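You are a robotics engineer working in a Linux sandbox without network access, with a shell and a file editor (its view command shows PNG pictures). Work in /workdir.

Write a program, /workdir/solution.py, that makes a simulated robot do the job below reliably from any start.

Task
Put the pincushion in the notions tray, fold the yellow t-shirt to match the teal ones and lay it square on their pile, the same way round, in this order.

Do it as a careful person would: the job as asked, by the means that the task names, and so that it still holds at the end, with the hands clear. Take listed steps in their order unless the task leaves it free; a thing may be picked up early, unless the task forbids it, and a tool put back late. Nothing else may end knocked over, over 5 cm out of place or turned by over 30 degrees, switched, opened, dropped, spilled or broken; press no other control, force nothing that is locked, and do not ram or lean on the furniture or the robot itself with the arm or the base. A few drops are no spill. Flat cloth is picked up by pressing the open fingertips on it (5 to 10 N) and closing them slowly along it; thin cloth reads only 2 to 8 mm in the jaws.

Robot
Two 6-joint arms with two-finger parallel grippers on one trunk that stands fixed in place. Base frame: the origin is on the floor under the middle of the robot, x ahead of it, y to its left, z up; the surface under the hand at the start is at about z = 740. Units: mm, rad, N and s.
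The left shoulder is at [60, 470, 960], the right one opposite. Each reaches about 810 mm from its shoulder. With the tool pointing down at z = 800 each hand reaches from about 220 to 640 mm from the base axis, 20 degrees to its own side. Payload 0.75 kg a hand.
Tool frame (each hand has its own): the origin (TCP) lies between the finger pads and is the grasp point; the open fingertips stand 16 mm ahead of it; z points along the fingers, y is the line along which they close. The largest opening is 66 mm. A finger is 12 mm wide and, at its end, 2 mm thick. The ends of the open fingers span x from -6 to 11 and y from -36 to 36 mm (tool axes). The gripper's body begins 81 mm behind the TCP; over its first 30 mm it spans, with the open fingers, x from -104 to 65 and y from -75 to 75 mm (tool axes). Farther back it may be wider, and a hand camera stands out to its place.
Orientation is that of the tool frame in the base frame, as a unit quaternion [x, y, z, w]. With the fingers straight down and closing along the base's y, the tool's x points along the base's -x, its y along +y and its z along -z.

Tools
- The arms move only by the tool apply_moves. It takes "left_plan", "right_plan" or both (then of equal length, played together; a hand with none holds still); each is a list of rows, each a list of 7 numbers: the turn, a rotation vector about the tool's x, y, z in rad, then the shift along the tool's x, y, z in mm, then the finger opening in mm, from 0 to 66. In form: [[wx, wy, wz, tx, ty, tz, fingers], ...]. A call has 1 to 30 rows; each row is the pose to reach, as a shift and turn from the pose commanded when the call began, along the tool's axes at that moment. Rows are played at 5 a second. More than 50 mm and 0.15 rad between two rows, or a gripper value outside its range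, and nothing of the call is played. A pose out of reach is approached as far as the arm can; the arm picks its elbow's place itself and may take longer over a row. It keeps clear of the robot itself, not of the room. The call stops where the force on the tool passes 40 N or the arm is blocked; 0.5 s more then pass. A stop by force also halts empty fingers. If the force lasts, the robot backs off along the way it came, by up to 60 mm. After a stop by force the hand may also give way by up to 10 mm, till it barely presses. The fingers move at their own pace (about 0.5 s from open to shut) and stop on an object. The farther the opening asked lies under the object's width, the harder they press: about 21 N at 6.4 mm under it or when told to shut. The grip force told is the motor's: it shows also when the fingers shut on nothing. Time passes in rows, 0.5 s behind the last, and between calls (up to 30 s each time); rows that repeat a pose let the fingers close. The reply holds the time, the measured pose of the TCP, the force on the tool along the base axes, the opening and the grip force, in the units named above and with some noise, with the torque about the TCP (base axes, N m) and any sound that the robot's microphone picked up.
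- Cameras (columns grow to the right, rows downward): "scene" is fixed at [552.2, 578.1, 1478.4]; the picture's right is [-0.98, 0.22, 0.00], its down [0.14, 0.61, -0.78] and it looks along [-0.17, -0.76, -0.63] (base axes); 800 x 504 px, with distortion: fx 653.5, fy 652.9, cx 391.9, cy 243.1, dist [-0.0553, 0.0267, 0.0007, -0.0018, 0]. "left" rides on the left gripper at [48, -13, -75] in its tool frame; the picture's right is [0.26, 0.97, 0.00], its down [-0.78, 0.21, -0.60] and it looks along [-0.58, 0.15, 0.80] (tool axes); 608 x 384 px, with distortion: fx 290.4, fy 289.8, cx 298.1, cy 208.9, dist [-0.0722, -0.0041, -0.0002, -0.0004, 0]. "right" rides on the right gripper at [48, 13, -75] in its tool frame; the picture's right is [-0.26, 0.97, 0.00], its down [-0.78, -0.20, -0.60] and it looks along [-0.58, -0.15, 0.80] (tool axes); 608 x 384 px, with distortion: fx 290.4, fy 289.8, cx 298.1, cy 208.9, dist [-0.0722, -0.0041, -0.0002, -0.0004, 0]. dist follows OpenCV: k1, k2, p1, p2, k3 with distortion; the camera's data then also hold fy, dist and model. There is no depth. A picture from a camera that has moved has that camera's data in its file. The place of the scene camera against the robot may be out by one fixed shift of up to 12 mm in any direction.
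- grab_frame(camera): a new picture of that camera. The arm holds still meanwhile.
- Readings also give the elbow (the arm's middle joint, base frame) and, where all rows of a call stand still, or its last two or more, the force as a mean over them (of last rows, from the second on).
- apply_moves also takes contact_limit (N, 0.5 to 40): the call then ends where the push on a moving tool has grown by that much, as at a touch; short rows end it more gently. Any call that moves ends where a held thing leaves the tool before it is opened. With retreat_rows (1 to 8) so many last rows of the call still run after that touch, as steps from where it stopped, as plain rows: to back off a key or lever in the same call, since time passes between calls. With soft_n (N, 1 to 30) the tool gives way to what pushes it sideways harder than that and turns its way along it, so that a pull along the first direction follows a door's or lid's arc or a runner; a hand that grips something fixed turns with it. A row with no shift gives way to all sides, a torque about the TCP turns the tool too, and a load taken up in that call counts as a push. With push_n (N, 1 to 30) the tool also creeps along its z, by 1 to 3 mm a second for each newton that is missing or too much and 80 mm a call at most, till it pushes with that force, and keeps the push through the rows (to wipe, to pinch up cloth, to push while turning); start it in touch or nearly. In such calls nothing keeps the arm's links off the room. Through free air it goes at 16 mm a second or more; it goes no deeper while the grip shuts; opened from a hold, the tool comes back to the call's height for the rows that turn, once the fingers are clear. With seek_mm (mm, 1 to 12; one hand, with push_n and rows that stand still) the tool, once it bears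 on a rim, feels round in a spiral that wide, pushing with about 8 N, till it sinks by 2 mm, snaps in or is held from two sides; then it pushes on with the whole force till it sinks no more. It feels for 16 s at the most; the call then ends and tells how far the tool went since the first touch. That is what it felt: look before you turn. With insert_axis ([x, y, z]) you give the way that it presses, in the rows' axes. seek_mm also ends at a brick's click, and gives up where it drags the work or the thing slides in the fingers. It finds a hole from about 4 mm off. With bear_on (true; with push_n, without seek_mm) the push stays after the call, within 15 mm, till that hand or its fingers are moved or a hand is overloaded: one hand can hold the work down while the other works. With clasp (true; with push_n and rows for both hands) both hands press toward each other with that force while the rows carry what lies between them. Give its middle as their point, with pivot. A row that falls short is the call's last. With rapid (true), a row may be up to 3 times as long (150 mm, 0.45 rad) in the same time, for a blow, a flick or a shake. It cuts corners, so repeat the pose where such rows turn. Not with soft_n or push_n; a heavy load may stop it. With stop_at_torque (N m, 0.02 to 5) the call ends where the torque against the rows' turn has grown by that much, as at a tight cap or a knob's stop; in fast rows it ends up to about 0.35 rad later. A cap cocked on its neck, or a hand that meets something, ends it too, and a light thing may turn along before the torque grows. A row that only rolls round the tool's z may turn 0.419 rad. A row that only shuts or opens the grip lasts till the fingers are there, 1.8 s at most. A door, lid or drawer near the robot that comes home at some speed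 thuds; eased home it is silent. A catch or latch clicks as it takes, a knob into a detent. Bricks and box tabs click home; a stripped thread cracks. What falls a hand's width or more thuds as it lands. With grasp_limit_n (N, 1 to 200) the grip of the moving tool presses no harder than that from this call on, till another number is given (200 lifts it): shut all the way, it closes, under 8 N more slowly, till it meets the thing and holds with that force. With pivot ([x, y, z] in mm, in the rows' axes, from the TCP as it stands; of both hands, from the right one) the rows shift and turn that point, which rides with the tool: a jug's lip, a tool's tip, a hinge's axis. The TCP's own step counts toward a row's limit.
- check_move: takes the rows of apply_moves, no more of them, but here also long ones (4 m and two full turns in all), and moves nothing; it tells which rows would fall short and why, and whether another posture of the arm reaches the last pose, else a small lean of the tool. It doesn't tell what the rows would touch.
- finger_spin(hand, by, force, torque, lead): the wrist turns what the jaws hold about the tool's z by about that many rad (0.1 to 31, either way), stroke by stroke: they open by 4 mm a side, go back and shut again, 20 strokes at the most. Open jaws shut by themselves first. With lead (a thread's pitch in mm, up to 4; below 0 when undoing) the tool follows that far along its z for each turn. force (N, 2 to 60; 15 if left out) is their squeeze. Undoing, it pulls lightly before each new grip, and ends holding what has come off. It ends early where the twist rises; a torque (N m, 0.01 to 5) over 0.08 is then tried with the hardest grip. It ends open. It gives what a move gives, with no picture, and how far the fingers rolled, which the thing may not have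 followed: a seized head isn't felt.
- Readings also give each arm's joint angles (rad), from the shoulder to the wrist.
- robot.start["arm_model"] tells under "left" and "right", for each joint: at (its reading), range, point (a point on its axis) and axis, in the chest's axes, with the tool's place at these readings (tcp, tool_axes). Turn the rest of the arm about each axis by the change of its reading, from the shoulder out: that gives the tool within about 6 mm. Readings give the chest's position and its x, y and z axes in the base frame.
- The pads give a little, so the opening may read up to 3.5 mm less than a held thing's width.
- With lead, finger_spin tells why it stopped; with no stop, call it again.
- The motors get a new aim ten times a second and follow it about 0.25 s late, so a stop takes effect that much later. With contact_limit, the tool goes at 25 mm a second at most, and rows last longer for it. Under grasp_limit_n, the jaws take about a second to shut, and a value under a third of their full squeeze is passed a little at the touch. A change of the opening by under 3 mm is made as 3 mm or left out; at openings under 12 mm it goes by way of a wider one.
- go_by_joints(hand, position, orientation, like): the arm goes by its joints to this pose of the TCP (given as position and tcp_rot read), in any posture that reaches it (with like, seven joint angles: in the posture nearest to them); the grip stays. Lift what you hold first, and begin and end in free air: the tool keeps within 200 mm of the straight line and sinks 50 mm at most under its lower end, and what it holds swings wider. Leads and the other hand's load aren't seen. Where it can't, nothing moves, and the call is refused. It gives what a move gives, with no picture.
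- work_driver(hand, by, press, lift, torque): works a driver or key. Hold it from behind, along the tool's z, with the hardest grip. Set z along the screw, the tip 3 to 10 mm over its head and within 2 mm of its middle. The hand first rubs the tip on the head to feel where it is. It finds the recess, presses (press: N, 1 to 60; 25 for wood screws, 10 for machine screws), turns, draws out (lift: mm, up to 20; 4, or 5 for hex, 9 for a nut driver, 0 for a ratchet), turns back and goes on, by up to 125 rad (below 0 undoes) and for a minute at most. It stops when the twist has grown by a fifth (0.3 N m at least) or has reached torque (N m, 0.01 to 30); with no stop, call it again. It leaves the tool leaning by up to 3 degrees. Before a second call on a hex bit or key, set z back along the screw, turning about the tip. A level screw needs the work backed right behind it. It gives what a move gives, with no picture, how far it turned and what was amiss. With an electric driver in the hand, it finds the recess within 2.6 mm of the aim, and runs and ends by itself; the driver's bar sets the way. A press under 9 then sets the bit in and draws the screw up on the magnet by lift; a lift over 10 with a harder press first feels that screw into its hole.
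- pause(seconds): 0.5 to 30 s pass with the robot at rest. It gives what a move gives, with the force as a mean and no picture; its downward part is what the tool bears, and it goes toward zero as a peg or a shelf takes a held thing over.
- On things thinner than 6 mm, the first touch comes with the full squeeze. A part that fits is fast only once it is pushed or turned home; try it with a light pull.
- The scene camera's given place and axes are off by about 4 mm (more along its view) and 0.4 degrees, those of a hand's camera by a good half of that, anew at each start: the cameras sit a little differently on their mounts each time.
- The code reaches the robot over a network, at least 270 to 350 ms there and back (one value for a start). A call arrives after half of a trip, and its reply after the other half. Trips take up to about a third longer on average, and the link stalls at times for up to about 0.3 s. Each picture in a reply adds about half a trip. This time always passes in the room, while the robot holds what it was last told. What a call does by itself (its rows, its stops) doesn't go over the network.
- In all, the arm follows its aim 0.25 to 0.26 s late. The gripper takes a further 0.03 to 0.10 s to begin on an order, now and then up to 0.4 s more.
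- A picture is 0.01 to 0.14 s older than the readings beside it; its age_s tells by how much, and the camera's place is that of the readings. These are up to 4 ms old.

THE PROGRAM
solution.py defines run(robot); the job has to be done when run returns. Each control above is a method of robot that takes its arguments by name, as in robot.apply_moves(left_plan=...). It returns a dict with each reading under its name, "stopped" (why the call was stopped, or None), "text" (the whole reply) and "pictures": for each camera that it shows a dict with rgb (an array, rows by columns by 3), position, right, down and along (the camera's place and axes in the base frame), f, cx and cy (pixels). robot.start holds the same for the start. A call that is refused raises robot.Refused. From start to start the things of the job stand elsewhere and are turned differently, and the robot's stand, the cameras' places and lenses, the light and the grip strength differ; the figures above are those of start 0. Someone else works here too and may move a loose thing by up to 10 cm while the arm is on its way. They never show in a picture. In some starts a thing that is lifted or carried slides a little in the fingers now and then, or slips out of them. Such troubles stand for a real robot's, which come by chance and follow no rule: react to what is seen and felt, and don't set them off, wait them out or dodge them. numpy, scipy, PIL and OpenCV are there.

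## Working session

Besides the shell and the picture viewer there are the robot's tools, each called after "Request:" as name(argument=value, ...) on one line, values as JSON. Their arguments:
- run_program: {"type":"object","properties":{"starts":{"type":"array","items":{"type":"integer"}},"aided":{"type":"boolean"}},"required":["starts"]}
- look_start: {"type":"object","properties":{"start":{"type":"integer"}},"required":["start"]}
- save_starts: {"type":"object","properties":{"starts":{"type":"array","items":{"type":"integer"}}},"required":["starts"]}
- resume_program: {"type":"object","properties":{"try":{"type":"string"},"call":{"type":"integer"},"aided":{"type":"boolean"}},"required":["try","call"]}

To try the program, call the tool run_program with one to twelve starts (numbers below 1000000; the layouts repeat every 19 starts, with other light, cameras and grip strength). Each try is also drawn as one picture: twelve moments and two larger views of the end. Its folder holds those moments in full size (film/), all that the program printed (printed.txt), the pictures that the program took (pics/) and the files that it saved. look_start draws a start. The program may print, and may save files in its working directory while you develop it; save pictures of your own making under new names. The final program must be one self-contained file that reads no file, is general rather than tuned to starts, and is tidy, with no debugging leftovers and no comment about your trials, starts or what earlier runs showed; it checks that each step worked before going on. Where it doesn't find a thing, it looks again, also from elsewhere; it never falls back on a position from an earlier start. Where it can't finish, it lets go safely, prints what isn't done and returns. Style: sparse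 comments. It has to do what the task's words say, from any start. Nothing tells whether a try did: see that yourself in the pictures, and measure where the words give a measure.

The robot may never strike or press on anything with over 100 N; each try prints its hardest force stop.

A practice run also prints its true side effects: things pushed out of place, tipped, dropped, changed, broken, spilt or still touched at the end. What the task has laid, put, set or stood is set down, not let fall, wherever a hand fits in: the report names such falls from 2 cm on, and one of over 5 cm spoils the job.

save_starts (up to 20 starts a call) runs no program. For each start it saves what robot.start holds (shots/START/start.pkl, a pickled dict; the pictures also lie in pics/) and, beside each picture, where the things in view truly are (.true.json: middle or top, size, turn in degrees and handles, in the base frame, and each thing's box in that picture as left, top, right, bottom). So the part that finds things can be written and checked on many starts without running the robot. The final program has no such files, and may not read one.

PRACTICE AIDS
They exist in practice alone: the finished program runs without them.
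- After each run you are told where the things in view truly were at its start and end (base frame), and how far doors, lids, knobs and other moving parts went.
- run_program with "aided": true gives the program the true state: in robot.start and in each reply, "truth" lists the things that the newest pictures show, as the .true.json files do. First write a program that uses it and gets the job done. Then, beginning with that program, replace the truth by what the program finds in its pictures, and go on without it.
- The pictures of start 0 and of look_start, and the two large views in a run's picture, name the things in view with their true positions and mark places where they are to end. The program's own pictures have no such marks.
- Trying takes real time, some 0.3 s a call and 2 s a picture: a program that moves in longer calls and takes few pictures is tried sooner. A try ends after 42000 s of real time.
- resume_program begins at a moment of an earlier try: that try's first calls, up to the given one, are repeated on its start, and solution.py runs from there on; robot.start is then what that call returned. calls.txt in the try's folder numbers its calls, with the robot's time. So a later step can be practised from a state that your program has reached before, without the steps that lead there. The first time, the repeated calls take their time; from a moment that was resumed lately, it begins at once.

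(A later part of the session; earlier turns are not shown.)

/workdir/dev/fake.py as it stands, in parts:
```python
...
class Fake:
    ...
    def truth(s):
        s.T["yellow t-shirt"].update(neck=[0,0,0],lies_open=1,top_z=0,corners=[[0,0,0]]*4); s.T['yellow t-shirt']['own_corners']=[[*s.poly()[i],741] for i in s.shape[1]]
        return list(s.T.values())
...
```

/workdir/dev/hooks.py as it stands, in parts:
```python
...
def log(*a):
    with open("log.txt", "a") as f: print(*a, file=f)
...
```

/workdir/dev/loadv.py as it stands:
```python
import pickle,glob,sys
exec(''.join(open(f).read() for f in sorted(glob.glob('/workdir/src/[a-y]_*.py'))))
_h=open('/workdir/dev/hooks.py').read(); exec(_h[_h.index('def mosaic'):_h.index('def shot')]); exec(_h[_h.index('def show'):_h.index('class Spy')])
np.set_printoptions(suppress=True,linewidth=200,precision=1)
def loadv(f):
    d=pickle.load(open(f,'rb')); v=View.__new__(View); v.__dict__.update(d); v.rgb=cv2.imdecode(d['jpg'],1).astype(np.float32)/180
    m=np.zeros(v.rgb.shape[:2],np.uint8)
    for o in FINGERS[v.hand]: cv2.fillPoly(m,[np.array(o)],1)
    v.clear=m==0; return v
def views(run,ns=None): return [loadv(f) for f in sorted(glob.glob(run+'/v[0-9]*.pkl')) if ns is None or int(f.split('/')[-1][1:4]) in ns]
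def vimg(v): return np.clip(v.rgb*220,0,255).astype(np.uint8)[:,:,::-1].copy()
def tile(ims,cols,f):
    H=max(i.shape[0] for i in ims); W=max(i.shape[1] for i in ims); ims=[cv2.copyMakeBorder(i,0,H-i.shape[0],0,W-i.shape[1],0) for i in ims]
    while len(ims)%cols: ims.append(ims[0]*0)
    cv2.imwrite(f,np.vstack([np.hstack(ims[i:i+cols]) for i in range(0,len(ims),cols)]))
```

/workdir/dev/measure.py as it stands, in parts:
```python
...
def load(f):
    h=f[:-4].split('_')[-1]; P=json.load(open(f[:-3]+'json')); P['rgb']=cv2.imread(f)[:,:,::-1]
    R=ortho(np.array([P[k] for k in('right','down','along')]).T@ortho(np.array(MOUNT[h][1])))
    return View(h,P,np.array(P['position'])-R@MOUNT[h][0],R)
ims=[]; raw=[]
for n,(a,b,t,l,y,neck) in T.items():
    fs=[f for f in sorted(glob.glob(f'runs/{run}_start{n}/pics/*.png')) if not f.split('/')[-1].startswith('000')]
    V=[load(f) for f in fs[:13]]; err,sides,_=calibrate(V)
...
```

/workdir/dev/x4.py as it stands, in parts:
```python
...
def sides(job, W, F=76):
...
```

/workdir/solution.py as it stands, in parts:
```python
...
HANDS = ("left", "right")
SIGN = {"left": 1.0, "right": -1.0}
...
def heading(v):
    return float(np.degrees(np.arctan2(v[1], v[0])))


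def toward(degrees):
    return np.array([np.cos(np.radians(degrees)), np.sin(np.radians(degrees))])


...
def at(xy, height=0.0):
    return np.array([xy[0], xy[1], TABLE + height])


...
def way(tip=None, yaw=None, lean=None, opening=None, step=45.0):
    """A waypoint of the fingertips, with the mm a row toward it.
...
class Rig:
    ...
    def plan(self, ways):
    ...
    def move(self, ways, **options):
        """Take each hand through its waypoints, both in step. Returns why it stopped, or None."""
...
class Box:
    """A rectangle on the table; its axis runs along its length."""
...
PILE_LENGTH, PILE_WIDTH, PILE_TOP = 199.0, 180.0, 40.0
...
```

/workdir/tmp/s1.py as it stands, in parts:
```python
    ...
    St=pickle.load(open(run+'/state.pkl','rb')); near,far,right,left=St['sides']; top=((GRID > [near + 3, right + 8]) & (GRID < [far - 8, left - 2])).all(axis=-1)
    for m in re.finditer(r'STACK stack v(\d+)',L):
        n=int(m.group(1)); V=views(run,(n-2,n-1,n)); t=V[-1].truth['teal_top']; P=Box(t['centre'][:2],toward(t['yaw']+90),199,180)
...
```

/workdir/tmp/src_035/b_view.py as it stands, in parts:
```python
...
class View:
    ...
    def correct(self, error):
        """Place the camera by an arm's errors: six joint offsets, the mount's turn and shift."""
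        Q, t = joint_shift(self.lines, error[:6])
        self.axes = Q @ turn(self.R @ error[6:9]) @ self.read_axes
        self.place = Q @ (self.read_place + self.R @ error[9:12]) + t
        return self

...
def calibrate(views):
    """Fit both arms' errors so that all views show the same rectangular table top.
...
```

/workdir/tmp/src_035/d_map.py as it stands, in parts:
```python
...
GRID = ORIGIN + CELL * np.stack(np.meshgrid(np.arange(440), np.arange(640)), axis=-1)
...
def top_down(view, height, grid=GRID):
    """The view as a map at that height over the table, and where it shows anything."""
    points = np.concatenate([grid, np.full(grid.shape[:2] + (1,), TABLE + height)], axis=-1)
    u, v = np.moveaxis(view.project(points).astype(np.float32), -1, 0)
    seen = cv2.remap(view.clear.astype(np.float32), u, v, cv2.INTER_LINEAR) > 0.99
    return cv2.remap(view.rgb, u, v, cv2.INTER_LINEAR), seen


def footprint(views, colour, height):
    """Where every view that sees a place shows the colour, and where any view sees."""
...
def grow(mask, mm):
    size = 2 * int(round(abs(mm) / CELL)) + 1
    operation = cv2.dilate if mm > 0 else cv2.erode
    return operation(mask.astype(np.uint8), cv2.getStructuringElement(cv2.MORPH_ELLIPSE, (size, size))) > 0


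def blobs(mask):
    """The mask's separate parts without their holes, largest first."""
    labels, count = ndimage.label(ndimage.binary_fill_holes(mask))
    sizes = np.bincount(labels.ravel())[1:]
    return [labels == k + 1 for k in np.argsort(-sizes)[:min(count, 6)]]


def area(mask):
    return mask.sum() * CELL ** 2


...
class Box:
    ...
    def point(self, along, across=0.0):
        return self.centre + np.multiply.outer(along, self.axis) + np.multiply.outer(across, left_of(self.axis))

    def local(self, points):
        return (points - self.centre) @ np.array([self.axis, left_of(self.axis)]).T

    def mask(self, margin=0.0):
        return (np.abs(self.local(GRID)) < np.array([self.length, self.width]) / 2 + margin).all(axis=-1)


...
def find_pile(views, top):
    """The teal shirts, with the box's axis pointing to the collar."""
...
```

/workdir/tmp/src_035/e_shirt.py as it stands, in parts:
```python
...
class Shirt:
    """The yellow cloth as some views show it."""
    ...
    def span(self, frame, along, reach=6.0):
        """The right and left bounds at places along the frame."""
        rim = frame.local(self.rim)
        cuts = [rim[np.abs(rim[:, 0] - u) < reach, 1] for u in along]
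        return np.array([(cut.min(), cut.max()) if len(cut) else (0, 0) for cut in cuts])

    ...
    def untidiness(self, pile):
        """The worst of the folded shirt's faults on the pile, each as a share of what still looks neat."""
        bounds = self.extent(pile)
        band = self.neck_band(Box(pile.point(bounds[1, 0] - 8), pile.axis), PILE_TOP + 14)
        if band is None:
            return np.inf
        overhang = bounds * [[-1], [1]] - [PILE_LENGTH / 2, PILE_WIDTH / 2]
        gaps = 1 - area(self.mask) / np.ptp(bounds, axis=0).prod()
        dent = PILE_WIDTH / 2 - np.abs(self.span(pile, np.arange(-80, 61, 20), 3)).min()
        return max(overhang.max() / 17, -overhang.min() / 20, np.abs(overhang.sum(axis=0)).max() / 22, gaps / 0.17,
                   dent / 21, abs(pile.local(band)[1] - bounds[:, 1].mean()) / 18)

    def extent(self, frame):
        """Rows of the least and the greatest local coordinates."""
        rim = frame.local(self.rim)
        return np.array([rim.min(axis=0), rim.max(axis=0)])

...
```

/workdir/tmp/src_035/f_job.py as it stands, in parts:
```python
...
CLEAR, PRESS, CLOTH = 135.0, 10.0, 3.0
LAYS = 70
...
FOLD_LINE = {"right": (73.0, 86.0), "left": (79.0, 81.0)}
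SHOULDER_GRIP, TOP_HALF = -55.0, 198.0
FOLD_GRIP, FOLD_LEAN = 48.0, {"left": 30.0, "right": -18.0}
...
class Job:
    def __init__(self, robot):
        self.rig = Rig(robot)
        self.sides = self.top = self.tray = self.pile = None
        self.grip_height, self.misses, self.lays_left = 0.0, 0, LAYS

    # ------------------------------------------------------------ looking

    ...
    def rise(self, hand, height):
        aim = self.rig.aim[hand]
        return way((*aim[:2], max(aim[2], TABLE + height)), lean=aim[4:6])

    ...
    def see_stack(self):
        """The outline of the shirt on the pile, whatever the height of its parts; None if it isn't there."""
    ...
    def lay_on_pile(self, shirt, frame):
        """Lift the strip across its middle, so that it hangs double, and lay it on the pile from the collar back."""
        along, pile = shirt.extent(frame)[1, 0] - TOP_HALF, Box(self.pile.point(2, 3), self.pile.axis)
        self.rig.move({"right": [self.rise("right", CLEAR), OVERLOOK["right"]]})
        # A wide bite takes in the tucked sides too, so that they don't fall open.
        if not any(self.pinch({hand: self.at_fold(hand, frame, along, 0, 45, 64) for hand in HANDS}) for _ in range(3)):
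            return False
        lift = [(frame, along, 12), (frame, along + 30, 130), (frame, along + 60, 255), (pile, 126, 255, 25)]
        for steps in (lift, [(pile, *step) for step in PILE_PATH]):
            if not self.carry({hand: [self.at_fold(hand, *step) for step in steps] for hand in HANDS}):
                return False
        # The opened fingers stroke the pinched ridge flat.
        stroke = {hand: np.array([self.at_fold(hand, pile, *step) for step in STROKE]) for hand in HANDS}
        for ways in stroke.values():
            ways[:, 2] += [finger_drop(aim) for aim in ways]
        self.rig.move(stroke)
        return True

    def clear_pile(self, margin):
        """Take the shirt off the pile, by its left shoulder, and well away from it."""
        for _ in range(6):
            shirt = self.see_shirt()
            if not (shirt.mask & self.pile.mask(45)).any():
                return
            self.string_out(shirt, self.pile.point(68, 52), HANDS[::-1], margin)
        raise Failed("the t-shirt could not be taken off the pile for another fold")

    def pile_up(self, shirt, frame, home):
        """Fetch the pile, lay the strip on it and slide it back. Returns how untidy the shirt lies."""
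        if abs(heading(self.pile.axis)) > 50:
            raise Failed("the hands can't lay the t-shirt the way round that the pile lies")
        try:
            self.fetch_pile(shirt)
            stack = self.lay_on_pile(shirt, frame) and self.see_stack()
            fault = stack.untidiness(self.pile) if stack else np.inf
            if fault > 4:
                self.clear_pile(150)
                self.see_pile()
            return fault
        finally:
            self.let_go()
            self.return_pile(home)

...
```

View /workdir/tmp/b.png

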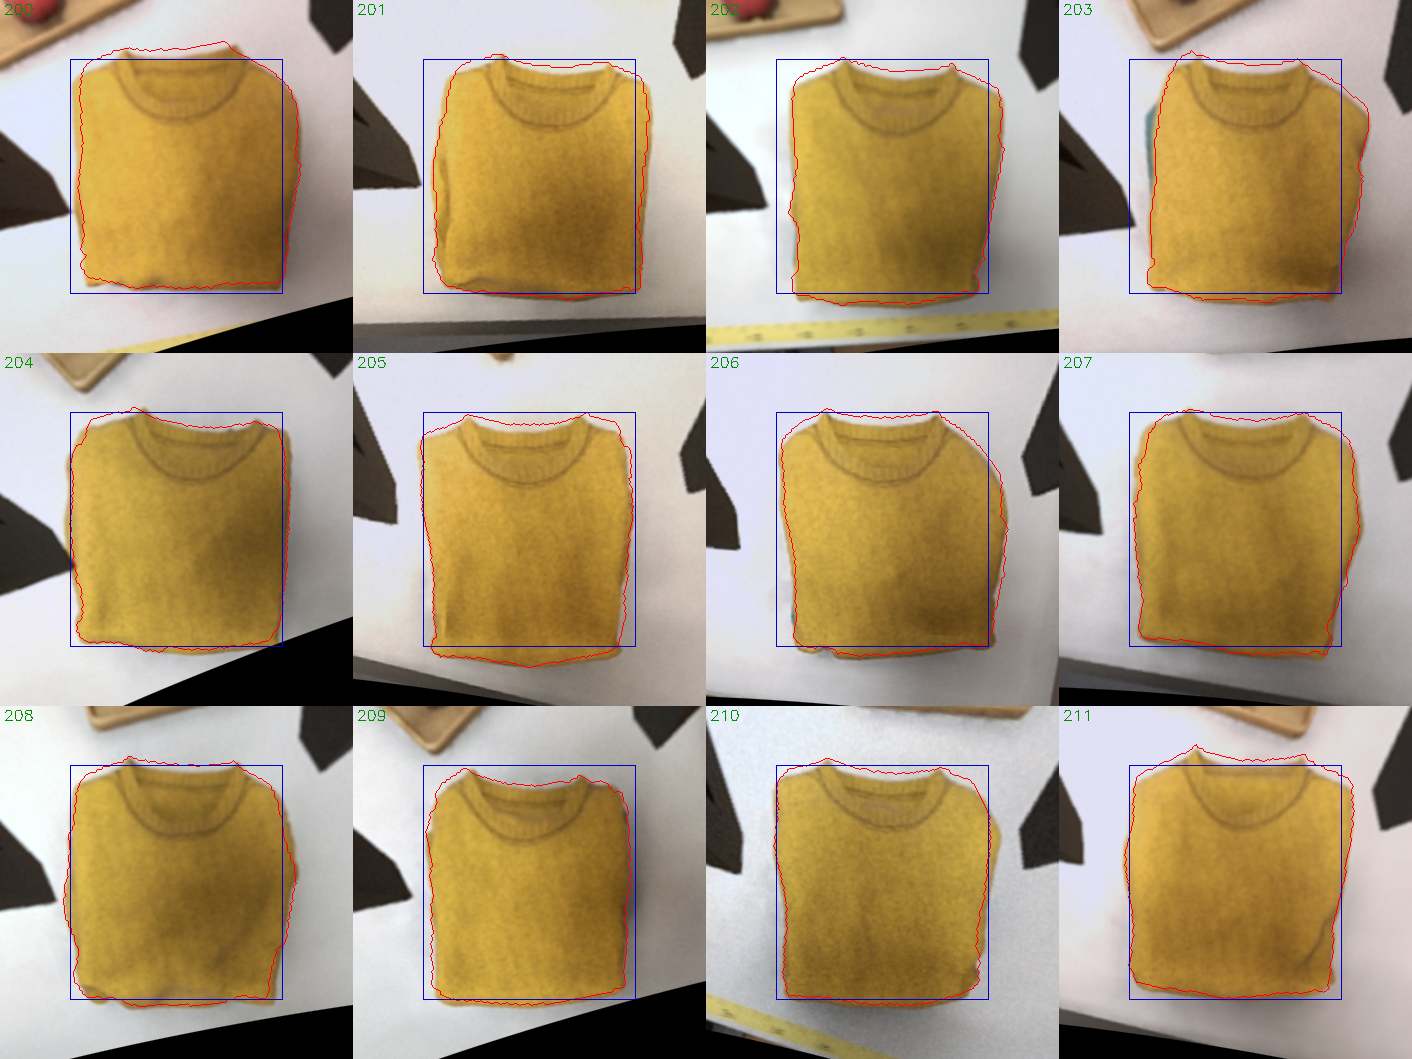

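```bash
cd /workdir && cat > tmp/t1.py <<'E'
exec(open('dev/loadv.py').read())
f=sorted(glob.glob('runs/034_start151/v[0-9]*.pkl'))[-1]; v=loadv(f)
for k,t in v.truth.items():
    if 'shirt' in k or 'teal' in k: print(k,t)
E
python3 tmp/t1.py; grep -h '^STACK' runs/031_*/log.txt runs/034_*/log.txt | cut -c1-175 | sed 's/STACK stack //; s/  */ /g' | head -80
```

```text
yellow t-shirt {'name': 'yellow t-shirt', 'centre': [404.0, -336.0, 795.0], 'corners': [[502.0, -263.0, 796.0], [336.0, -253.0, 799.0], [309.0, -412.0, 793.0], [479.0, -436.0, 787.0]], 'top_z': 820.0, 'own_corners': [[507.0, -283.0, 787.0], [467.0, -410.0, 782.0], [437.0, -319.0, 789.0], [447.0, -356.0, 803.0]], 'lies_open': 0.3, 'neck': [505.0, -353.0, 782.0]}
teal_top {'name': 'folded teal t-shirt', 'centre': [411.0, -344.0, 770.0], 'size': [180.0, 199.0, 20.0], 'yaw': -96.0, 'tilt': 0, 'foot_top_z': [760.0, 781.0]}
teal_low {'name': 'folded teal t-shirt', 'centre': [406.0, -341.0, 750.0], 'size': [180.0, 199.0, 20.0], 'yaw': -96.0, 'tilt': 0, 'foot_top_z': [737.0, 762.0]}
v39 c127 untidy 0.96 ext [-102. -106. 101. 93.] gaps 0.14 est [-7. 2.] 0 corners [[83, -88], [78, 93], [-84, 87], [-100, -76]] neck [ 87. -12.] top 827.0 own [
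v42 c141 untidy 1.25 ext [-108. -111. 98. 95.] gaps 0.16 est [-2. -2.] 3 corners [[77, 92], [-86, 86], [-101, -76], [82, -89]] neck [ 88. -13.] top 826.0 own [
v39 c124 untidy 0.64 ext [-98. -87. 104. 99.] gaps 0.11 est [ 7. -5.] -1 corners [[84, -89], [77, 86], [-86, 90], [-94, -70]] neck [92. -9.] top 827.0 own [[43, 3
v42 c138 untidy 1.1 ext [-99. -88. 103. 96.] gaps 0.11 est [ 4. -7.] 0 corners [[84, -91], [77, 85], [-86, 90], [-95, -71]] neck [92. -9.] top 826.0 own [[42, 37]
v59 c212 untidy 1.23 ext [-108. -76. 118. 98.] gaps 0.14 est [-9. 2.] -2 corners [[90, -60], [82, 95], [-104, 83], [-85, -70]] neck [105. 29.] top 830.0 own 
v62 c225 untidy 1.62 ext [-110. -84. 119. 94.] gaps 0.16 est [-7. 4.] 2 corners [[90, -60], [81, 92], [-106, 82], [-87, -71]] neck [106. 29.] top 830.0 own [
v105 c398 untidy 0.67 ext [-100. -90. 98. 92.] gaps 0.11 est [-7. 2.] 0 corners [[79, -83], [72, 86], [-86, 80], [-84, -82]] neck [93. -4.] top 827.0 own [[5
v108 c411 untidy 0.79 ext [-98. -91. 104. 92.] gaps 0.13 est [-9. 3.] 2 corners [[78, -83], [70, 85], [-87, 81], [-86, -82]] neck [92. -4.] top 827.0 own [[55, 3
v43 c140 untidy 0.88 ext [-96. -93. 100. 105.] gaps 0.11 est [ 3. -5.] -1 corners [[83, -70], [70, 98], [-81, 94], [-99, -81]] neck [86. 4.] top 828.0 own [[51, 4
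v46 c154 untidy 0.84 ext [-110. -96. 93. 98.] gaps 0.14 est [ 7. -1.] 4 corners [[82, -72], [76, 88], [-84, 94], [-102, -82]] neck [86. 3.] top 828.0 own [[5
v51 c154 untidy 0.73 ext [-100. -88. 108. 98.] gaps 0.12 est [ 5. -3.] -2 corners [[81, -85], [82, 91], [-80, 91], [-104, -65]] neck [101. -2.] top 827.0 own 
v54 c167 untidy 0.8 ext [-103. -89. 111. 94.] gaps 0.13 est [ 6. -1.] 2 corners [[82, 90], [-81, 89], [-106, -66], [82, -85]] neck [102. -2.] top 827.0 own [[
v45 c149 untidy 0.73 ext [-95. -98. 105. 98.] gaps 0.12 est [-5. -1.] 0 corners [[77, 93], [-88, 83], [-93, -80], [64, -107]] neck [94. -6.] top 827.0 own [[62, 8
v48 c162 untidy 0.79 ext [ -95. -101. 108. 95.] gaps 0.13 est [-6. 2.] 1 corners [[63, -107], [83, 85], [-87, 84], [-95, -79]] neck [94. -8.] top 827.0 own [[6
v39 c124 untidy 1.0 ext [ -98. -101. 102. 101.] gaps 0.13 est [-6. -3.] -1 corners [[76, 91], [-89, 82], [-87, -76], [66, -108]] neck [ 89. -15.] top 825.0 own [
v42 c137 untidy 1.3 ext [-105. -112. 99. 94.] gaps 0.17 est [-3. 1.] 4 corners [[66, -108], [75, 89], [-90, 80], [-89, -78]] neck [ 89. -15.] top 825.0 own [[
v75 c262 untidy 0.83 ext [-98. -99. 105. 99.] gaps 0.14 est [-4. -2.] 0 corners [[76, 87], [-90, 77], [-88, -73], [75, -100]] neck [ 92. -17.] top 825.0 own [[54,
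v78 c275 untidy 1.04 ext [ -97. -102. 109. 97.] gaps 0.18 est [-9. -2.] 3 corners [[74, -101], [74, 88], [-91, 77], [-89, -73]] neck [ 92. -17.] top 824.0 own [
v39 c124 untidy 0.76 ext [-97. -95. 103. 89.] gaps 0.13 est [-0. -3.] -1 corners [[94, 70], [-90, 81], [-87, -74], [71, -92]] neck [84. -4.] top 825.0 own [[43, 3
v42 c137 untidy 0.93 ext [-95. -96. 111. 91.] gaps 0.16 est [-4. -5.] 2 corners [[72, -92], [94, 71], [-91, 80], [-87, -76]] neck [85. -3.] top 825.0 own [[42, 37
v47 c153 untidy 0.68 ext [-95. -94. 105. 86.] gaps 0.12 est [ 5. -4.] -2 corners [[78, 79], [-64, 82], [-94, -75], [72, -102]] neck [92. -8.] top 828.0 own [[88, 
v50 c166 untidy 1.02 ext [-100. -96. 104. 90.] gaps 0.17 est [ 8. -6.] 2 corners [[79, 79], [-63, 83], [-94, -74], [73, -102]] neck [93. -8.] top 828.0 own [[8
v51 c170 untidy 1.27 ext [-101. -107. 105. 101.] gaps 0.15 est [-5. -4.] -1 corners [[70, 102], [-93, 80], [-102, -80], [51, -111]] neck [90. -9.] top 818.0 own 
v54 c183 untidy 0.91 ext [-106. -105. 104. 95.] gaps 0.14 est [-3. -3.] 2 corners [[73, 91], [-93, 80], [-102, -81], [58, -103]] neck [90. -9.] top 818.0 own [[
v85 c300 untidy 0.94 ext [ -96. -106. 98. 88.] gaps 0.12 est [-3. -5.] 1 corners [[79, -97], [73, 77], [-88, 80], [-83, -91]] neck [ 89. -27.] top 823.0 own [[
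v88 c313 untidy 1.47 ext [ -70. -110. 122. 86.] gaps 0.11 est [-28. -5.] 3 corners [[71, 78], [-90, 79], [-83, -92], [78, -96]] neck [ 91. -26.] top 823.0 own 
v43 c137 untidy 1.48 ext [-103. -107. 118. 106.] gaps 0.17 est [-5. -0.] 0 corners [[60, -109], [78, 100], [-91, 87], [-96, -78]] neck [106. 18.] top 827.0 own 
v46 c150 untidy 1.27 ext [-103. -112. 117. 95.] gaps 0.16 est [-3. 3.] 3 corners [[59, -109], [79, 95], [-90, 86], [-98, -78]] neck [108. 15.] top 827.0 own [
v75 c259 untidy 1.12 ext [-101. -109. 107. 91.] gaps 0.18 est [-2. 1.] -1 corners [[77, 85], [-79, 78], [-102, -74], [49, -104]] neck [100. 7.] top 829.0 own
v78 c272 untidy 1.33 ext [ -90. -110. 122. 89.] gaps 0.19 est [-16. -1.] 2 corners [[50, -104], [76, 85], [-81, 76], [-104, -76]] neck [100. 8.] top 829.0 ow
v105 c371 untidy 1.06 ext [-93. -96. 97. 90.] gaps 0.09 est [-3. 1.] -1 corners [[74, -96], [77, 86], [-85, 81], [-83, -77]] neck [87. 2.] top 825.0 own [[65, 
v108 c384 untidy 1.18 ext [-76. -97. 117. 88.] gaps 0.11 est [-21. -1.] 2 corners [[75, -97], [76, 85], [-87, 80], [-83, -78]] neck [87. 2.] top 824.0 own [[65,
v135 c483 untidy 1.04 ext [ -94. -101. 96. 100.] gaps 0.13 est [-2. -0.] 0 corners [[69, -102], [64, 99], [-90, 79], [-83, -72]] neck [89. 1.] top 825.0 own [[
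v138 c496 untidy 1.24 ext [ -86. -111. 107. 93.] gaps 0.16 est [-12. 3.] 3 corners [[68, -104], [72, 83], [-91, 77], [-84, -74]] neck [90. 1.] top 825.0 own 
v43 c139 untidy 1.2 ext [ -99. -110. 106. 93.] gaps 0.14 est [ 2. -1.] 0 corners [[56, -113], [81, 83], [-94, 77], [-104, -80]] neck [ 94. -19.] top 819.0 own [
v46 c152 untidy 1.31 ext [-107. -112. 104. 94.] gaps 0.16 est [6. 1.] 3 corners [[82, 83], [-95, 77], [-104, -80], [56, -114]] neck [ 95. -20.] top 819.0 own [[
v95 c346 untidy 0.87 ext [-101. -93. 105. 105.] gaps 0.12 est [3. 0.] -1 corners [[70, -95], [76, 102], [-94, 90], [-99, -80]] neck [96. -2.] top 829.0 own [[36
v98 c359 untidy 0.76 ext [-105. -96. 105. 98.] gaps 0.13 est [7. 1.] 2 corners [[77, 101], [-97, 88], [-101, -80], [70, -94]] neck [97. -2.] top 827.0 own [[37
v39 c124 untidy 1.21 ext [-120. -78. 82. 102.] gaps 0.08 est [-11. 2.] -2 corners [[73, -68], [69, 93], [-116, 89], [-112, -68]] neck [70. 7.] top 819.0 own
v42 c137 untidy 1.52 ext [-125. -82. 78. 99.] gaps 0.1 est [-5. 4.] 1 corners [[73, -71], [69, 89], [-116, 87], [-112, -69]] neck [71. 4.] top 819.0 own [[3
v113 c416 untidy 1.56 ext [-112. -102. 93. 112.] gaps 0.16 est [-11. 1.] 0 corners [[55, -99], [58, 105], [-109, 89], [-106, -78]] neck [84. 8.] top 819.0 ow
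v116 c429 untidy 1.57 ext [-115. -112. 88. 103.] gaps 0.17 est [-6. 6.] 3 corners [[56, -102], [60, 94], [-108, 86], [-106, -80]] neck [85. 5.] top 820.0 own 
v147 c543 untidy 1.06 ext [-111. -88. 91. 108.] gaps 0.14 est [-11. 2.] -1 corners [[68, -88], [69, 98], [-109, 88], [-99, -65]] neck [80. 6.] top 816.0 own
v150 c556 untidy 0.91 ext [-115. -90. 86. 97.] gaps 0.1 est [-5. 5.] 2 corners [[70, -90], [68, 94], [-110, 85], [-99, -68]] neck [81. 2.] top 818.0 own [[4
v203 c758 untidy 0.65 ext [-109. -87. 93. 101.] gaps 0.11 est [-10. 1.] 0 corners [[73, -81], [78, 85], [-106, 80], [-99, -74]] neck [85. 5.] top 821.0 own 
v206 c771 untidy 0.77 ext [-113. -87. 94. 96.] gaps 0.11 est [-8. 3.] 2 corners [[73, -81], [76, 85], [-107, 80], [-99, -75]] neck [85. 5.] top 821.0 own [[
v63 c218 untidy 1.05 ext [-113. -88. 98. 102.] gaps 0.18 est [-1. -1.] -1 corners [[81, -42], [66, 89], [-110, 84], [-105, -78]] neck [83. 18.] top 825.0 own [
v66 c231 untidy 0.85 ext [-114. -89. 93. 96.] gaps 0.13 est [ 4. -1.] 3 corners [[82, -43], [67, 88], [-110, 83], [-104, -81]] neck [84. 17.] top 825.0 own [[
v93 c328 untidy 0.68 ext [-101. -90. 108. 89.] gaps 0.12 est [ 1. -0.] 0 corners [[88, -79], [86, 81], [-96, 78], [-86, -84]] neck [100. 3.] top 825.0 own [[
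v96 c342 untidy 0.57 ext [-100. -92. 107. 90.] gaps 0.1 est [ 3. -5.] 3 corners [[88, -80], [86, 80], [-96, 78], [-87, -84]] neck [100. 2.] top 825.0 own [[7
v39 c125 untidy 0.62 ext [-110. -99. 92. 85.] gaps 0.11 est [-7. -3.] -1 corners [[57, -102], [73, 72], [-104, 78], [-112, -76]] neck [ 76. -17.] top 819.0 ow
v42 c138 untidy 0.82 ext [-107. -104. 97. 83.] gaps 0.14 est [-13. -2.] 2 corners [[57, -102], [73, 72], [-104, 78], [-114, -76]] neck [ 75. -18.] top 819.0 o
v39 c124 untidy 1.53 ext [-98. -89. 110. 116.] gaps 0.16 est [-8. -2.] 1 corners [[106, -61], [61, 107], [-91, 84], [-94, -88]] neck [ 98. -11.] top 820.0 own [[60
v42 c137 untidy 0.84 ext [-108. -104. 105. 94.] gaps 0.14 est [-0. 2.] 5 corners [[63, 108], [-92, 81], [-95, -90], [106, -62]] neck [ 98. -12.] top 821.0 own 
v89 c316 untidy 1.09 ext [-97. -94. 115. 108.] gaps 0.16 est [-7. -1.] 1 corners [[100, -62], [82, 98], [-89, 83], [-84, -80]] neck [105. 13.] top 820.0 own [[73,
v92 c329 untidy 0.81 ext [-105. -101. 104. 97.] gaps 0.13 est [ 2. -1.] 6 corners [[100, -65], [84, 95], [-87, 84], [-86, -80]] neck [107. 10.] top 820.0 own [
v121 c438 untidy 0.78 ext [-101. -96. 105. 98.] gaps 0.13 est [-6. -2.] 1 corners [[81, -87], [84, 83], [-85, 80], [-89, -77]] neck [ 97. -15.] top 826.0 own [
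v124 c451 untidy 0.85 ext [-109. -100. 101. 92.] gaps 0.14 est [ 2. -3.] 5 corners [[85, 83], [-85, 78], [-90, -79], [80, -88]] neck [ 97. -16.] top 826.0 own [
v47 c158 untidy 0.91 ext [-98. -88. 115. 91.] gaps 0.14 est [ 2. -2.] 0 corners [[84, -75], [95, 67], [-87, 83], [-97, -83]] neck [96. -1.] top 825.0 own [[84, 42
v50 c171 untidy 1.26 ext [-95. -86. 121. 92.] gaps 0.14 est [-1. -2.] 2 corners [[94, 69], [-89, 82], [-96, -85], [85, -74]] neck [96. -0.] top 825.0 own [[83, 43
v43 c138 untidy 0.72 ext [-97. -95. 97. 89.] gaps 0.08 est [-7. -3.] -1 corners [[63, -90], [84, 89], [-96, 82], [-95, -78]] neck [84. 1.] top 818.0 own [[96, 4
v46 c151 untidy 0.78 ext [-86. -99. 113. 90.] gaps 0.12 est [-20. -4.] 2 corners [[82, 89], [-96, 80], [-95, -79], [65, -90]] neck [84. 1.] top 818.0 own [[95, 
v47 c158 untidy 0.72 ext [-105. -88. 107. 90.] gaps 0.12 est [-5. -5.] -2 corners [[72, -84], [92, 68], [-93, 87], [-109, -75]] neck [87. 2.] top 818.0 own [[
v50 c171 untidy 1.67 ext [-90. -89. 128. 93.] gaps 0.17 est [-22. -5.] 1 corners [[91, 69], [-95, 86], [-110, -77], [71, -83]] neck [87. 3.] top 818.0 own [[74,
v43 c138 untidy 0.81 ext [-101. -93. 106. 88.] gaps 0.14 est [-0. -4.] 0 corners [[83, -84], [88, 73], [-84, 76], [-98, -67]] neck [ 86. -10.] top 817.0 own [[
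v46 c151 untidy 0.88 ext [-101. -92. 105. 90.] gaps 0.15 est [ 2. -2.] 3 corners [[87, 74], [-85, 75], [-98, -68], [84, -84]] neck [ 87. -10.] top 817.0 own [[
v47 c152 untidy 0.94 ext [-106. -100. 104. 98.] gaps 0.12 est [-3. 0.] -2 corners [[86, 64], [-93, 82], [-100, -84], [70, -96]] neck [ 91. -20.] top 826.0 own 
v50 c165 untidy 0.95 ext [-109. -105. 103. 95.] gaps 0.14 est [-2. 1.] 1 corners [[71, -96], [86, 65], [-93, 82], [-99, -85]] neck [ 92. -19.] top 826.0 own [[
v51 c173 untidy 1.09 ext [-100. -85. 118. 91.] gaps 0.1 est [ 0. -1.] 1 corners [[88, 88], [-92, 82], [-102, -79], [75, -74]] neck [107. -5.] top 831.0 own [[
v54 c186 untidy 1.38 ext [-98. -89. 123. 89.] gaps 0.11 est [-4. -2.] 2 corners [[75, -74], [89, 86], [-93, 83], [-102, -79]] neck [107. -6.] top 831.0 own [[36,
v81 c284 untidy 0.91 ext [-97. -89. 115. 87.] gaps 0.14 est [ 2. -2.] 0 corners [[102, 57], [-97, 60], [-94, -78], [83, -93]] neck [110. -15.] top 828.0 own [[58,
v84 c297 untidy 2.88 ext [-68. -94. 148. 86.] gaps 0.15 est [-28. -3.] 2 corners [[81, -93], [101, 57], [-99, 61], [-95, -78]] neck [110. -15.] top 828.0 own [[5
v43 c138 untidy 0.85 ext [-104. -102. 106. 96.] gaps 0.14 est [ 6. -6.] -1 corners [[78, 93], [-87, 74], [-107, -68], [79, -104]] neck [ 98. -11.] top 816.0 own
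v46 c151 untidy 0.97 ext [-105. -104. 109. 94.] gaps 0.16 est [ 4. -7.] 1 corners [[78, -107], [77, 90], [-86, 74], [-108, -68]] neck [ 97. -13.] top 816.0 own 
v43 c143 untidy 0.69 ext [-97. -91. 110. 97.] gaps 0.12 est [0. 0.] 0 corners [[76, -83], [81, 91], [-78, 92], [-94, -79]] neck [94. 2.] top 819.0 own [[87, 72],
v46 c156 untidy 0.89 ext [-101. -89. 109. 97.] gaps 0.12 est [5. 2.] 2 corners [[82, 90], [-84, 83], [-94, -78], [77, -84]] neck [94. 1.] top 820.0 own [[89, 
```

```bash
cd /workdir && cat > tmp/rej.py <<'E'
src=open('dev/measure.py').read(); exec(src[:src.index('ims=[]; raw')])
ims=[]
for n in T:
    fs=[f for f in sorted(glob.glob(f'runs/{run}_start{n}/pics/*.png')) if not f.split('/')[-1].startswith('000')]
    V=[load(f) for f in fs[:13]]; err,sides,_=calibrate(V)
    top=((GRID>[sides[0]+3,sides[2]+8])&(GRID<[sides[1]-8,sides[3]-2])).all(axis=-1)
    hs=''.join(f[:-4].split('_')[-1][0] for f in fs); import re
    for m in re.finditer('l(r{9,})',hs[16:]):
        a,b=m.start(1)+16+1,m.end(1)+16; L=lambda i,j:[load(f).correct(err['right']) for f in fs[i:j]]
        k=a+2
        while True:
            W=L(k+2,k+5); hull=np.any([footprint(W,is_yellow,h)[0] for h in range(28,77,8)],axis=0); P=find_pile(L(k,k+2),top)
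            if P is not None and hull[P.mask(-40)].mean()>.8 or k+6>b: break
            k+=2
        try: S=Shirt(blobs(grow(grow(hull&top&P.mask(150),-4),2))[0],W)
        except Exception: print(n,'?'); continue
        e=S.extent(P); sp=S.span(P,np.arange(-80,61,20),3); u=S.untidiness(P)
        print(n,round(u,2),'over b/r/f/l',(e*[[-1],[1]]-[99.5,90]).ravel().round(),'dent',90-np.abs(sp).min().round(),'gaps',round(1-area(S.mask)/np.ptp(e,axis=0).prod(),2),'pile',P.centre.round(),round(P.length),round(P.width))
        g=P.point(*np.meshgrid(np.arange(140,-140,-1.2),np.arange(140,-140,-1.2),indexing='ij')); im=np.clip(top_down(W[1],55,g)[0]*225,0,255).astype(np.uint8)[:,:,::-1].copy()
        px=lambda p:np.int32((140-P.local(p)[...,::-1])/1.2)
        cv2.polylines(im,[px(P.point(np.array([99.5,99.5,-99.5,-99.5]),np.array([90,-90,-90,90])))],True,(200,0,0),1); cv2.putText(im,f'{n} {u:.2f}',(3,14),0,.5,(0,140,0),1); ims.append(im)
tile(ims,6,'tmp/b.png')
E
python3 tmp/rej.py 035
```

```text
200 1.2 over b/r/f/l [-0. 11.  7. 15.] dent 5.0 gaps 0.15 pile [ 364. -176.] 200 185
200 1.11 over b/r/f/l [-4. 19.  6.  4.] dent 14.0 gaps 0.14 pile [ 366. -189.] 198 184
200 0.88 over b/r/f/l [-5.  9. 15.  1.] dent 9.0 gaps 0.11 pile [ 361. -186.] 194 186
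201 1.05 over b/r/f/l [-2.  6. 16. -6.] dent 18.0 gaps 0.18 pile [ 314. -172.] 200 184
201 0.67 over b/r/f/l [ 2.  3.  4. -1.] dent 9.0 gaps 0.08 pile [ 316. -175.] 196 182
202 1.48 over b/r/f/l [12.  3. -6. 21.] dent 31.0 gaps 0.16 pile [ 349. -159.] 198 182
202 0.76 over b/r/f/l [ 4.  8.  4. -8.] dent 16.0 gaps 0.1 pile [ 348. -162.] 200 180
203 0.94 over b/r/f/l [  4.  16.   6. -10.] dent 18.0 gaps 0.13 pile [ 335. -188.] 198 180
204 1.19 over b/r/f/l [-2. 11. 12. -6.] dent 25.0 gaps 0.15 pile [ 365. -177.] 204 187
204 0.6 over b/r/f/l [0. 1. 6. 9.] dent 5.0 gaps 0.1 pile [ 378. -191.] 200 182
205 0.79 over b/r/f/l [14.  0.  2.  6.] dent 12.0 gaps 0.13 pile [ 307. -166.] 198 180
206 0.67 over b/r/f/l [ 4.  8.  4. -0.] dent 14.0 gaps 0.11 pile [ 324. -186.] 200 180
207 0.65 over b/r/f/l [ 6. 11.  4. -1.] dent 7.0 gaps 0.11 pile [ 319. -185.] 198 182
208 0.8 over b/r/f/l [ 4.  7.  9. 10.] dent 8.0 gaps 0.14 pile [ 388. -190.] 200 182
209 1.91 over b/r/f/l [ 4. 18.  3. 24.] dent -7.0 gaps 0.15 pile [ 361. -186.] 199 180
209 0.85 over b/r/f/l [ 6. -6. -0.  3.] dent 18.0 gaps 0.14 pile [ 362. -184.] 195 180
210 0.76 over b/r/f/l [ 2.  4. 10.  6.] dent 10.0 gaps 0.13 pile [ 367. -178.] 198 180
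211 1.14 over b/r/f/l [-3.  7. 19.  8.] dent 8.0 gaps 0.13 pile [ 310. -178.] 200 184
```

View /workdir/tmp/b.png

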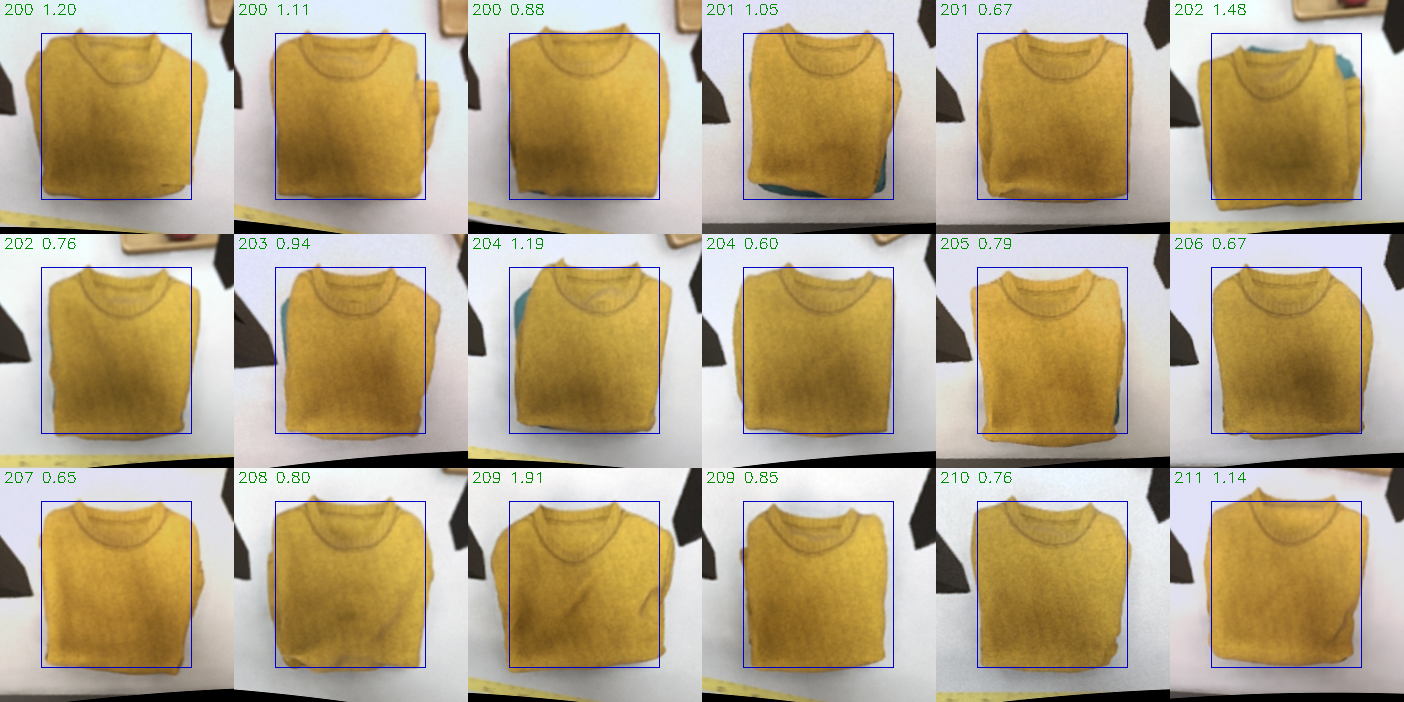

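```bash
cd /workdir && cp solution.py tmp/solution_035.py && python3 - <<'E'
def sub(f,a,b):
    s=open(f).read(); assert s.count(a)==1,(f,a,s.count(a)); open(f,'w').write(s.replace(a,b))
j='src/f_job.py'; e='src/e_shirt.py'
sub(j,"SHOULDER_GRIP, TOP_HALF = -55.0, 198.0","SHOULDER_GRIP, TOP_HALF = -55.0, 194.0")
sub(j,"        self.grip_height, self.misses, self.lays_left = 0.0, 0, LAYS\n","        self.grip_height, self.misses, self.lays_left = 0.0, 0, LAYS\n        self.lay_offset = np.array([4.0, 3.0])\n")
sub(j,"Box(self.pile.point(2, 3), self.pile.axis)","Box(self.pile.point(*self.lay_offset), self.pile.axis)")
sub(j,'''    def clear_pile(self, margin):''','''    def pat_side(self, along, across):
        """Push cloth that hangs over the pile's side back in, with the flat of the fingers."""
        side = np.sign(across)

        def pose(out, height, step):
            point = self.pile.point(np.clip(along, -55, 50), side * out)
            return way(at(point, height), heading(self.pile.axis) - 90 * side, None, 36, step)

        wide, flush = abs(across) + 26, PILE_WIDTH / 2 + 9
        steps = [(wide, CLEAR, 45), (wide, 26, 25), (flush, 26, 6), (flush, 26, 6), (wide, 28, 12), (wide, CLEAR, 45)]
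        self.rig.move({"right": [self.rise("right", CLEAR)] + [pose(*step) for step in steps]})

    def square_up(self):
        """Pat the laid shirt's sides flush with the pile. Returns how untidy it then lies."""
        for pats_left in (3, 2, 1, 0):
            stack = self.see_stack()
            if not stack:
                return np.inf
            along, across = max(self.pile.local(stack.rim), key=lambda point: abs(point[1]))
            if not pats_left or not 7 < abs(across) - PILE_WIDTH / 2 < 30:
                break
            self.pat_side(along, across)
        self.lay_offset -= 0.4 * np.clip(stack.extent(self.pile).mean(axis=0), -12, 12)
        return stack.untidiness(self.pile)

    def clear_pile(self, margin):''')
sub(j,'''            stack = self.lay_on_pile(shirt, frame) and self.see_stack()
            fault = stack.untidiness(self.pile) if stack else np.inf
''','''            fault = self.square_up() if self.lay_on_pile(shirt, frame) else np.inf
''')
sub(e,"overhang.max() / 17","overhang.max() / 14")
E
cat > dev/z2.py <<'E'
BEARABLE = (4.0, 4.0)
_pat = Job.pat_side
def pat_side(job, a, b):
    log("PAT", round(a), round(b)); _pat(job, a, b)
Job.pat_side = pat_side
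def vary(L): pass
E
cat > tmp/k2.py <<'E'
exec(open('dev/loadv.py').read())
class R: start={h+k:v for h in HANDS for k,v in (('_position',[330,100*SIGN[h],1100]),('_tcp_rot',[0,1,0,0]),('_opening',66))}
for c in ((307,-166),(388,-190),(335,-200),(420,-230)):
  for yaw in (-3,10):
    out=[]
    for along,across in ((50,-110),(-55,-110),(50,110),(-55,110)):
        J=Job(R); J.pile=Box(c,toward(yaw),199,180); J.rig.aim['right']=way((300,-250,1070),60,None,66)[:7]
        def mv(w,J=J):
            rows=J.rig.plan(w); low=min(rows,key=lambda r:(round(r['right'][2]),abs(J.pile.local(r['right'][:2])[1])))['right']
            out.append((len(rows),J.pile.local(low[:2]).round().astype(int).tolist(),low[4:6].round().astype(int).tolist()))
        J.rig.move=mv; J.pat_side(along,across)
    print(c,yaw,out)
E
python3 tmp/k2.py; dev/build.sh dev/z2.py
```

```text
(307, -166) -3 [(26, [50, -99], [0, 0]), (26, [-55, -99], [-9, -10]), (44, [50, 99], [0, 0]), (44, [-55, 99], [-3, -6])]
(307, -166) 10 [(27, [50, -99], [0, 0]), (27, [-55, -99], [0, 0]), (42, [50, 99], [0, 0]), (43, [-48, 93], [-12, -27])]
(388, -190) -3 [(27, [50, -99], [0, 0]), (26, [-55, -99], [0, 0]), (44, [50, 99], [0, 0]), (44, [-55, 99], [0, 0])]
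(388, -190) 10 [(27, [50, -99], [0, 0]), (27, [-55, -99], [0, 0]), (42, [50, 99], [0, 0]), (42, [-55, 99], [0, 0])]
(335, -200) -3 [(27, [50, -99], [0, 0]), (26, [-55, -99], [0, 0]), (44, [50, 99], [0, 0]), (44, [-55, 99], [0, 0])]
(335, -200) 10 [(27, [50, -99], [0, 0]), (27, [-55, -99], [0, 0]), (42, [50, 99], [0, 0]), (42, [-55, 99], [0, -1])]
(420, -230) -3 [(28, [50, -99], [0, 0]), (27, [-55, -99], [0, 0]), (44, [50, 99], [0, 0]), (44, [-55, 99], [0, 0])]
(420, -230) 10 [(28, [50, -99], [0, 0]), (27, [-55, -99], [0, 0]), (42, [50, 99], [0, 0]), (42, [-55, 99], [0, 0])]
1555 solution.py
```

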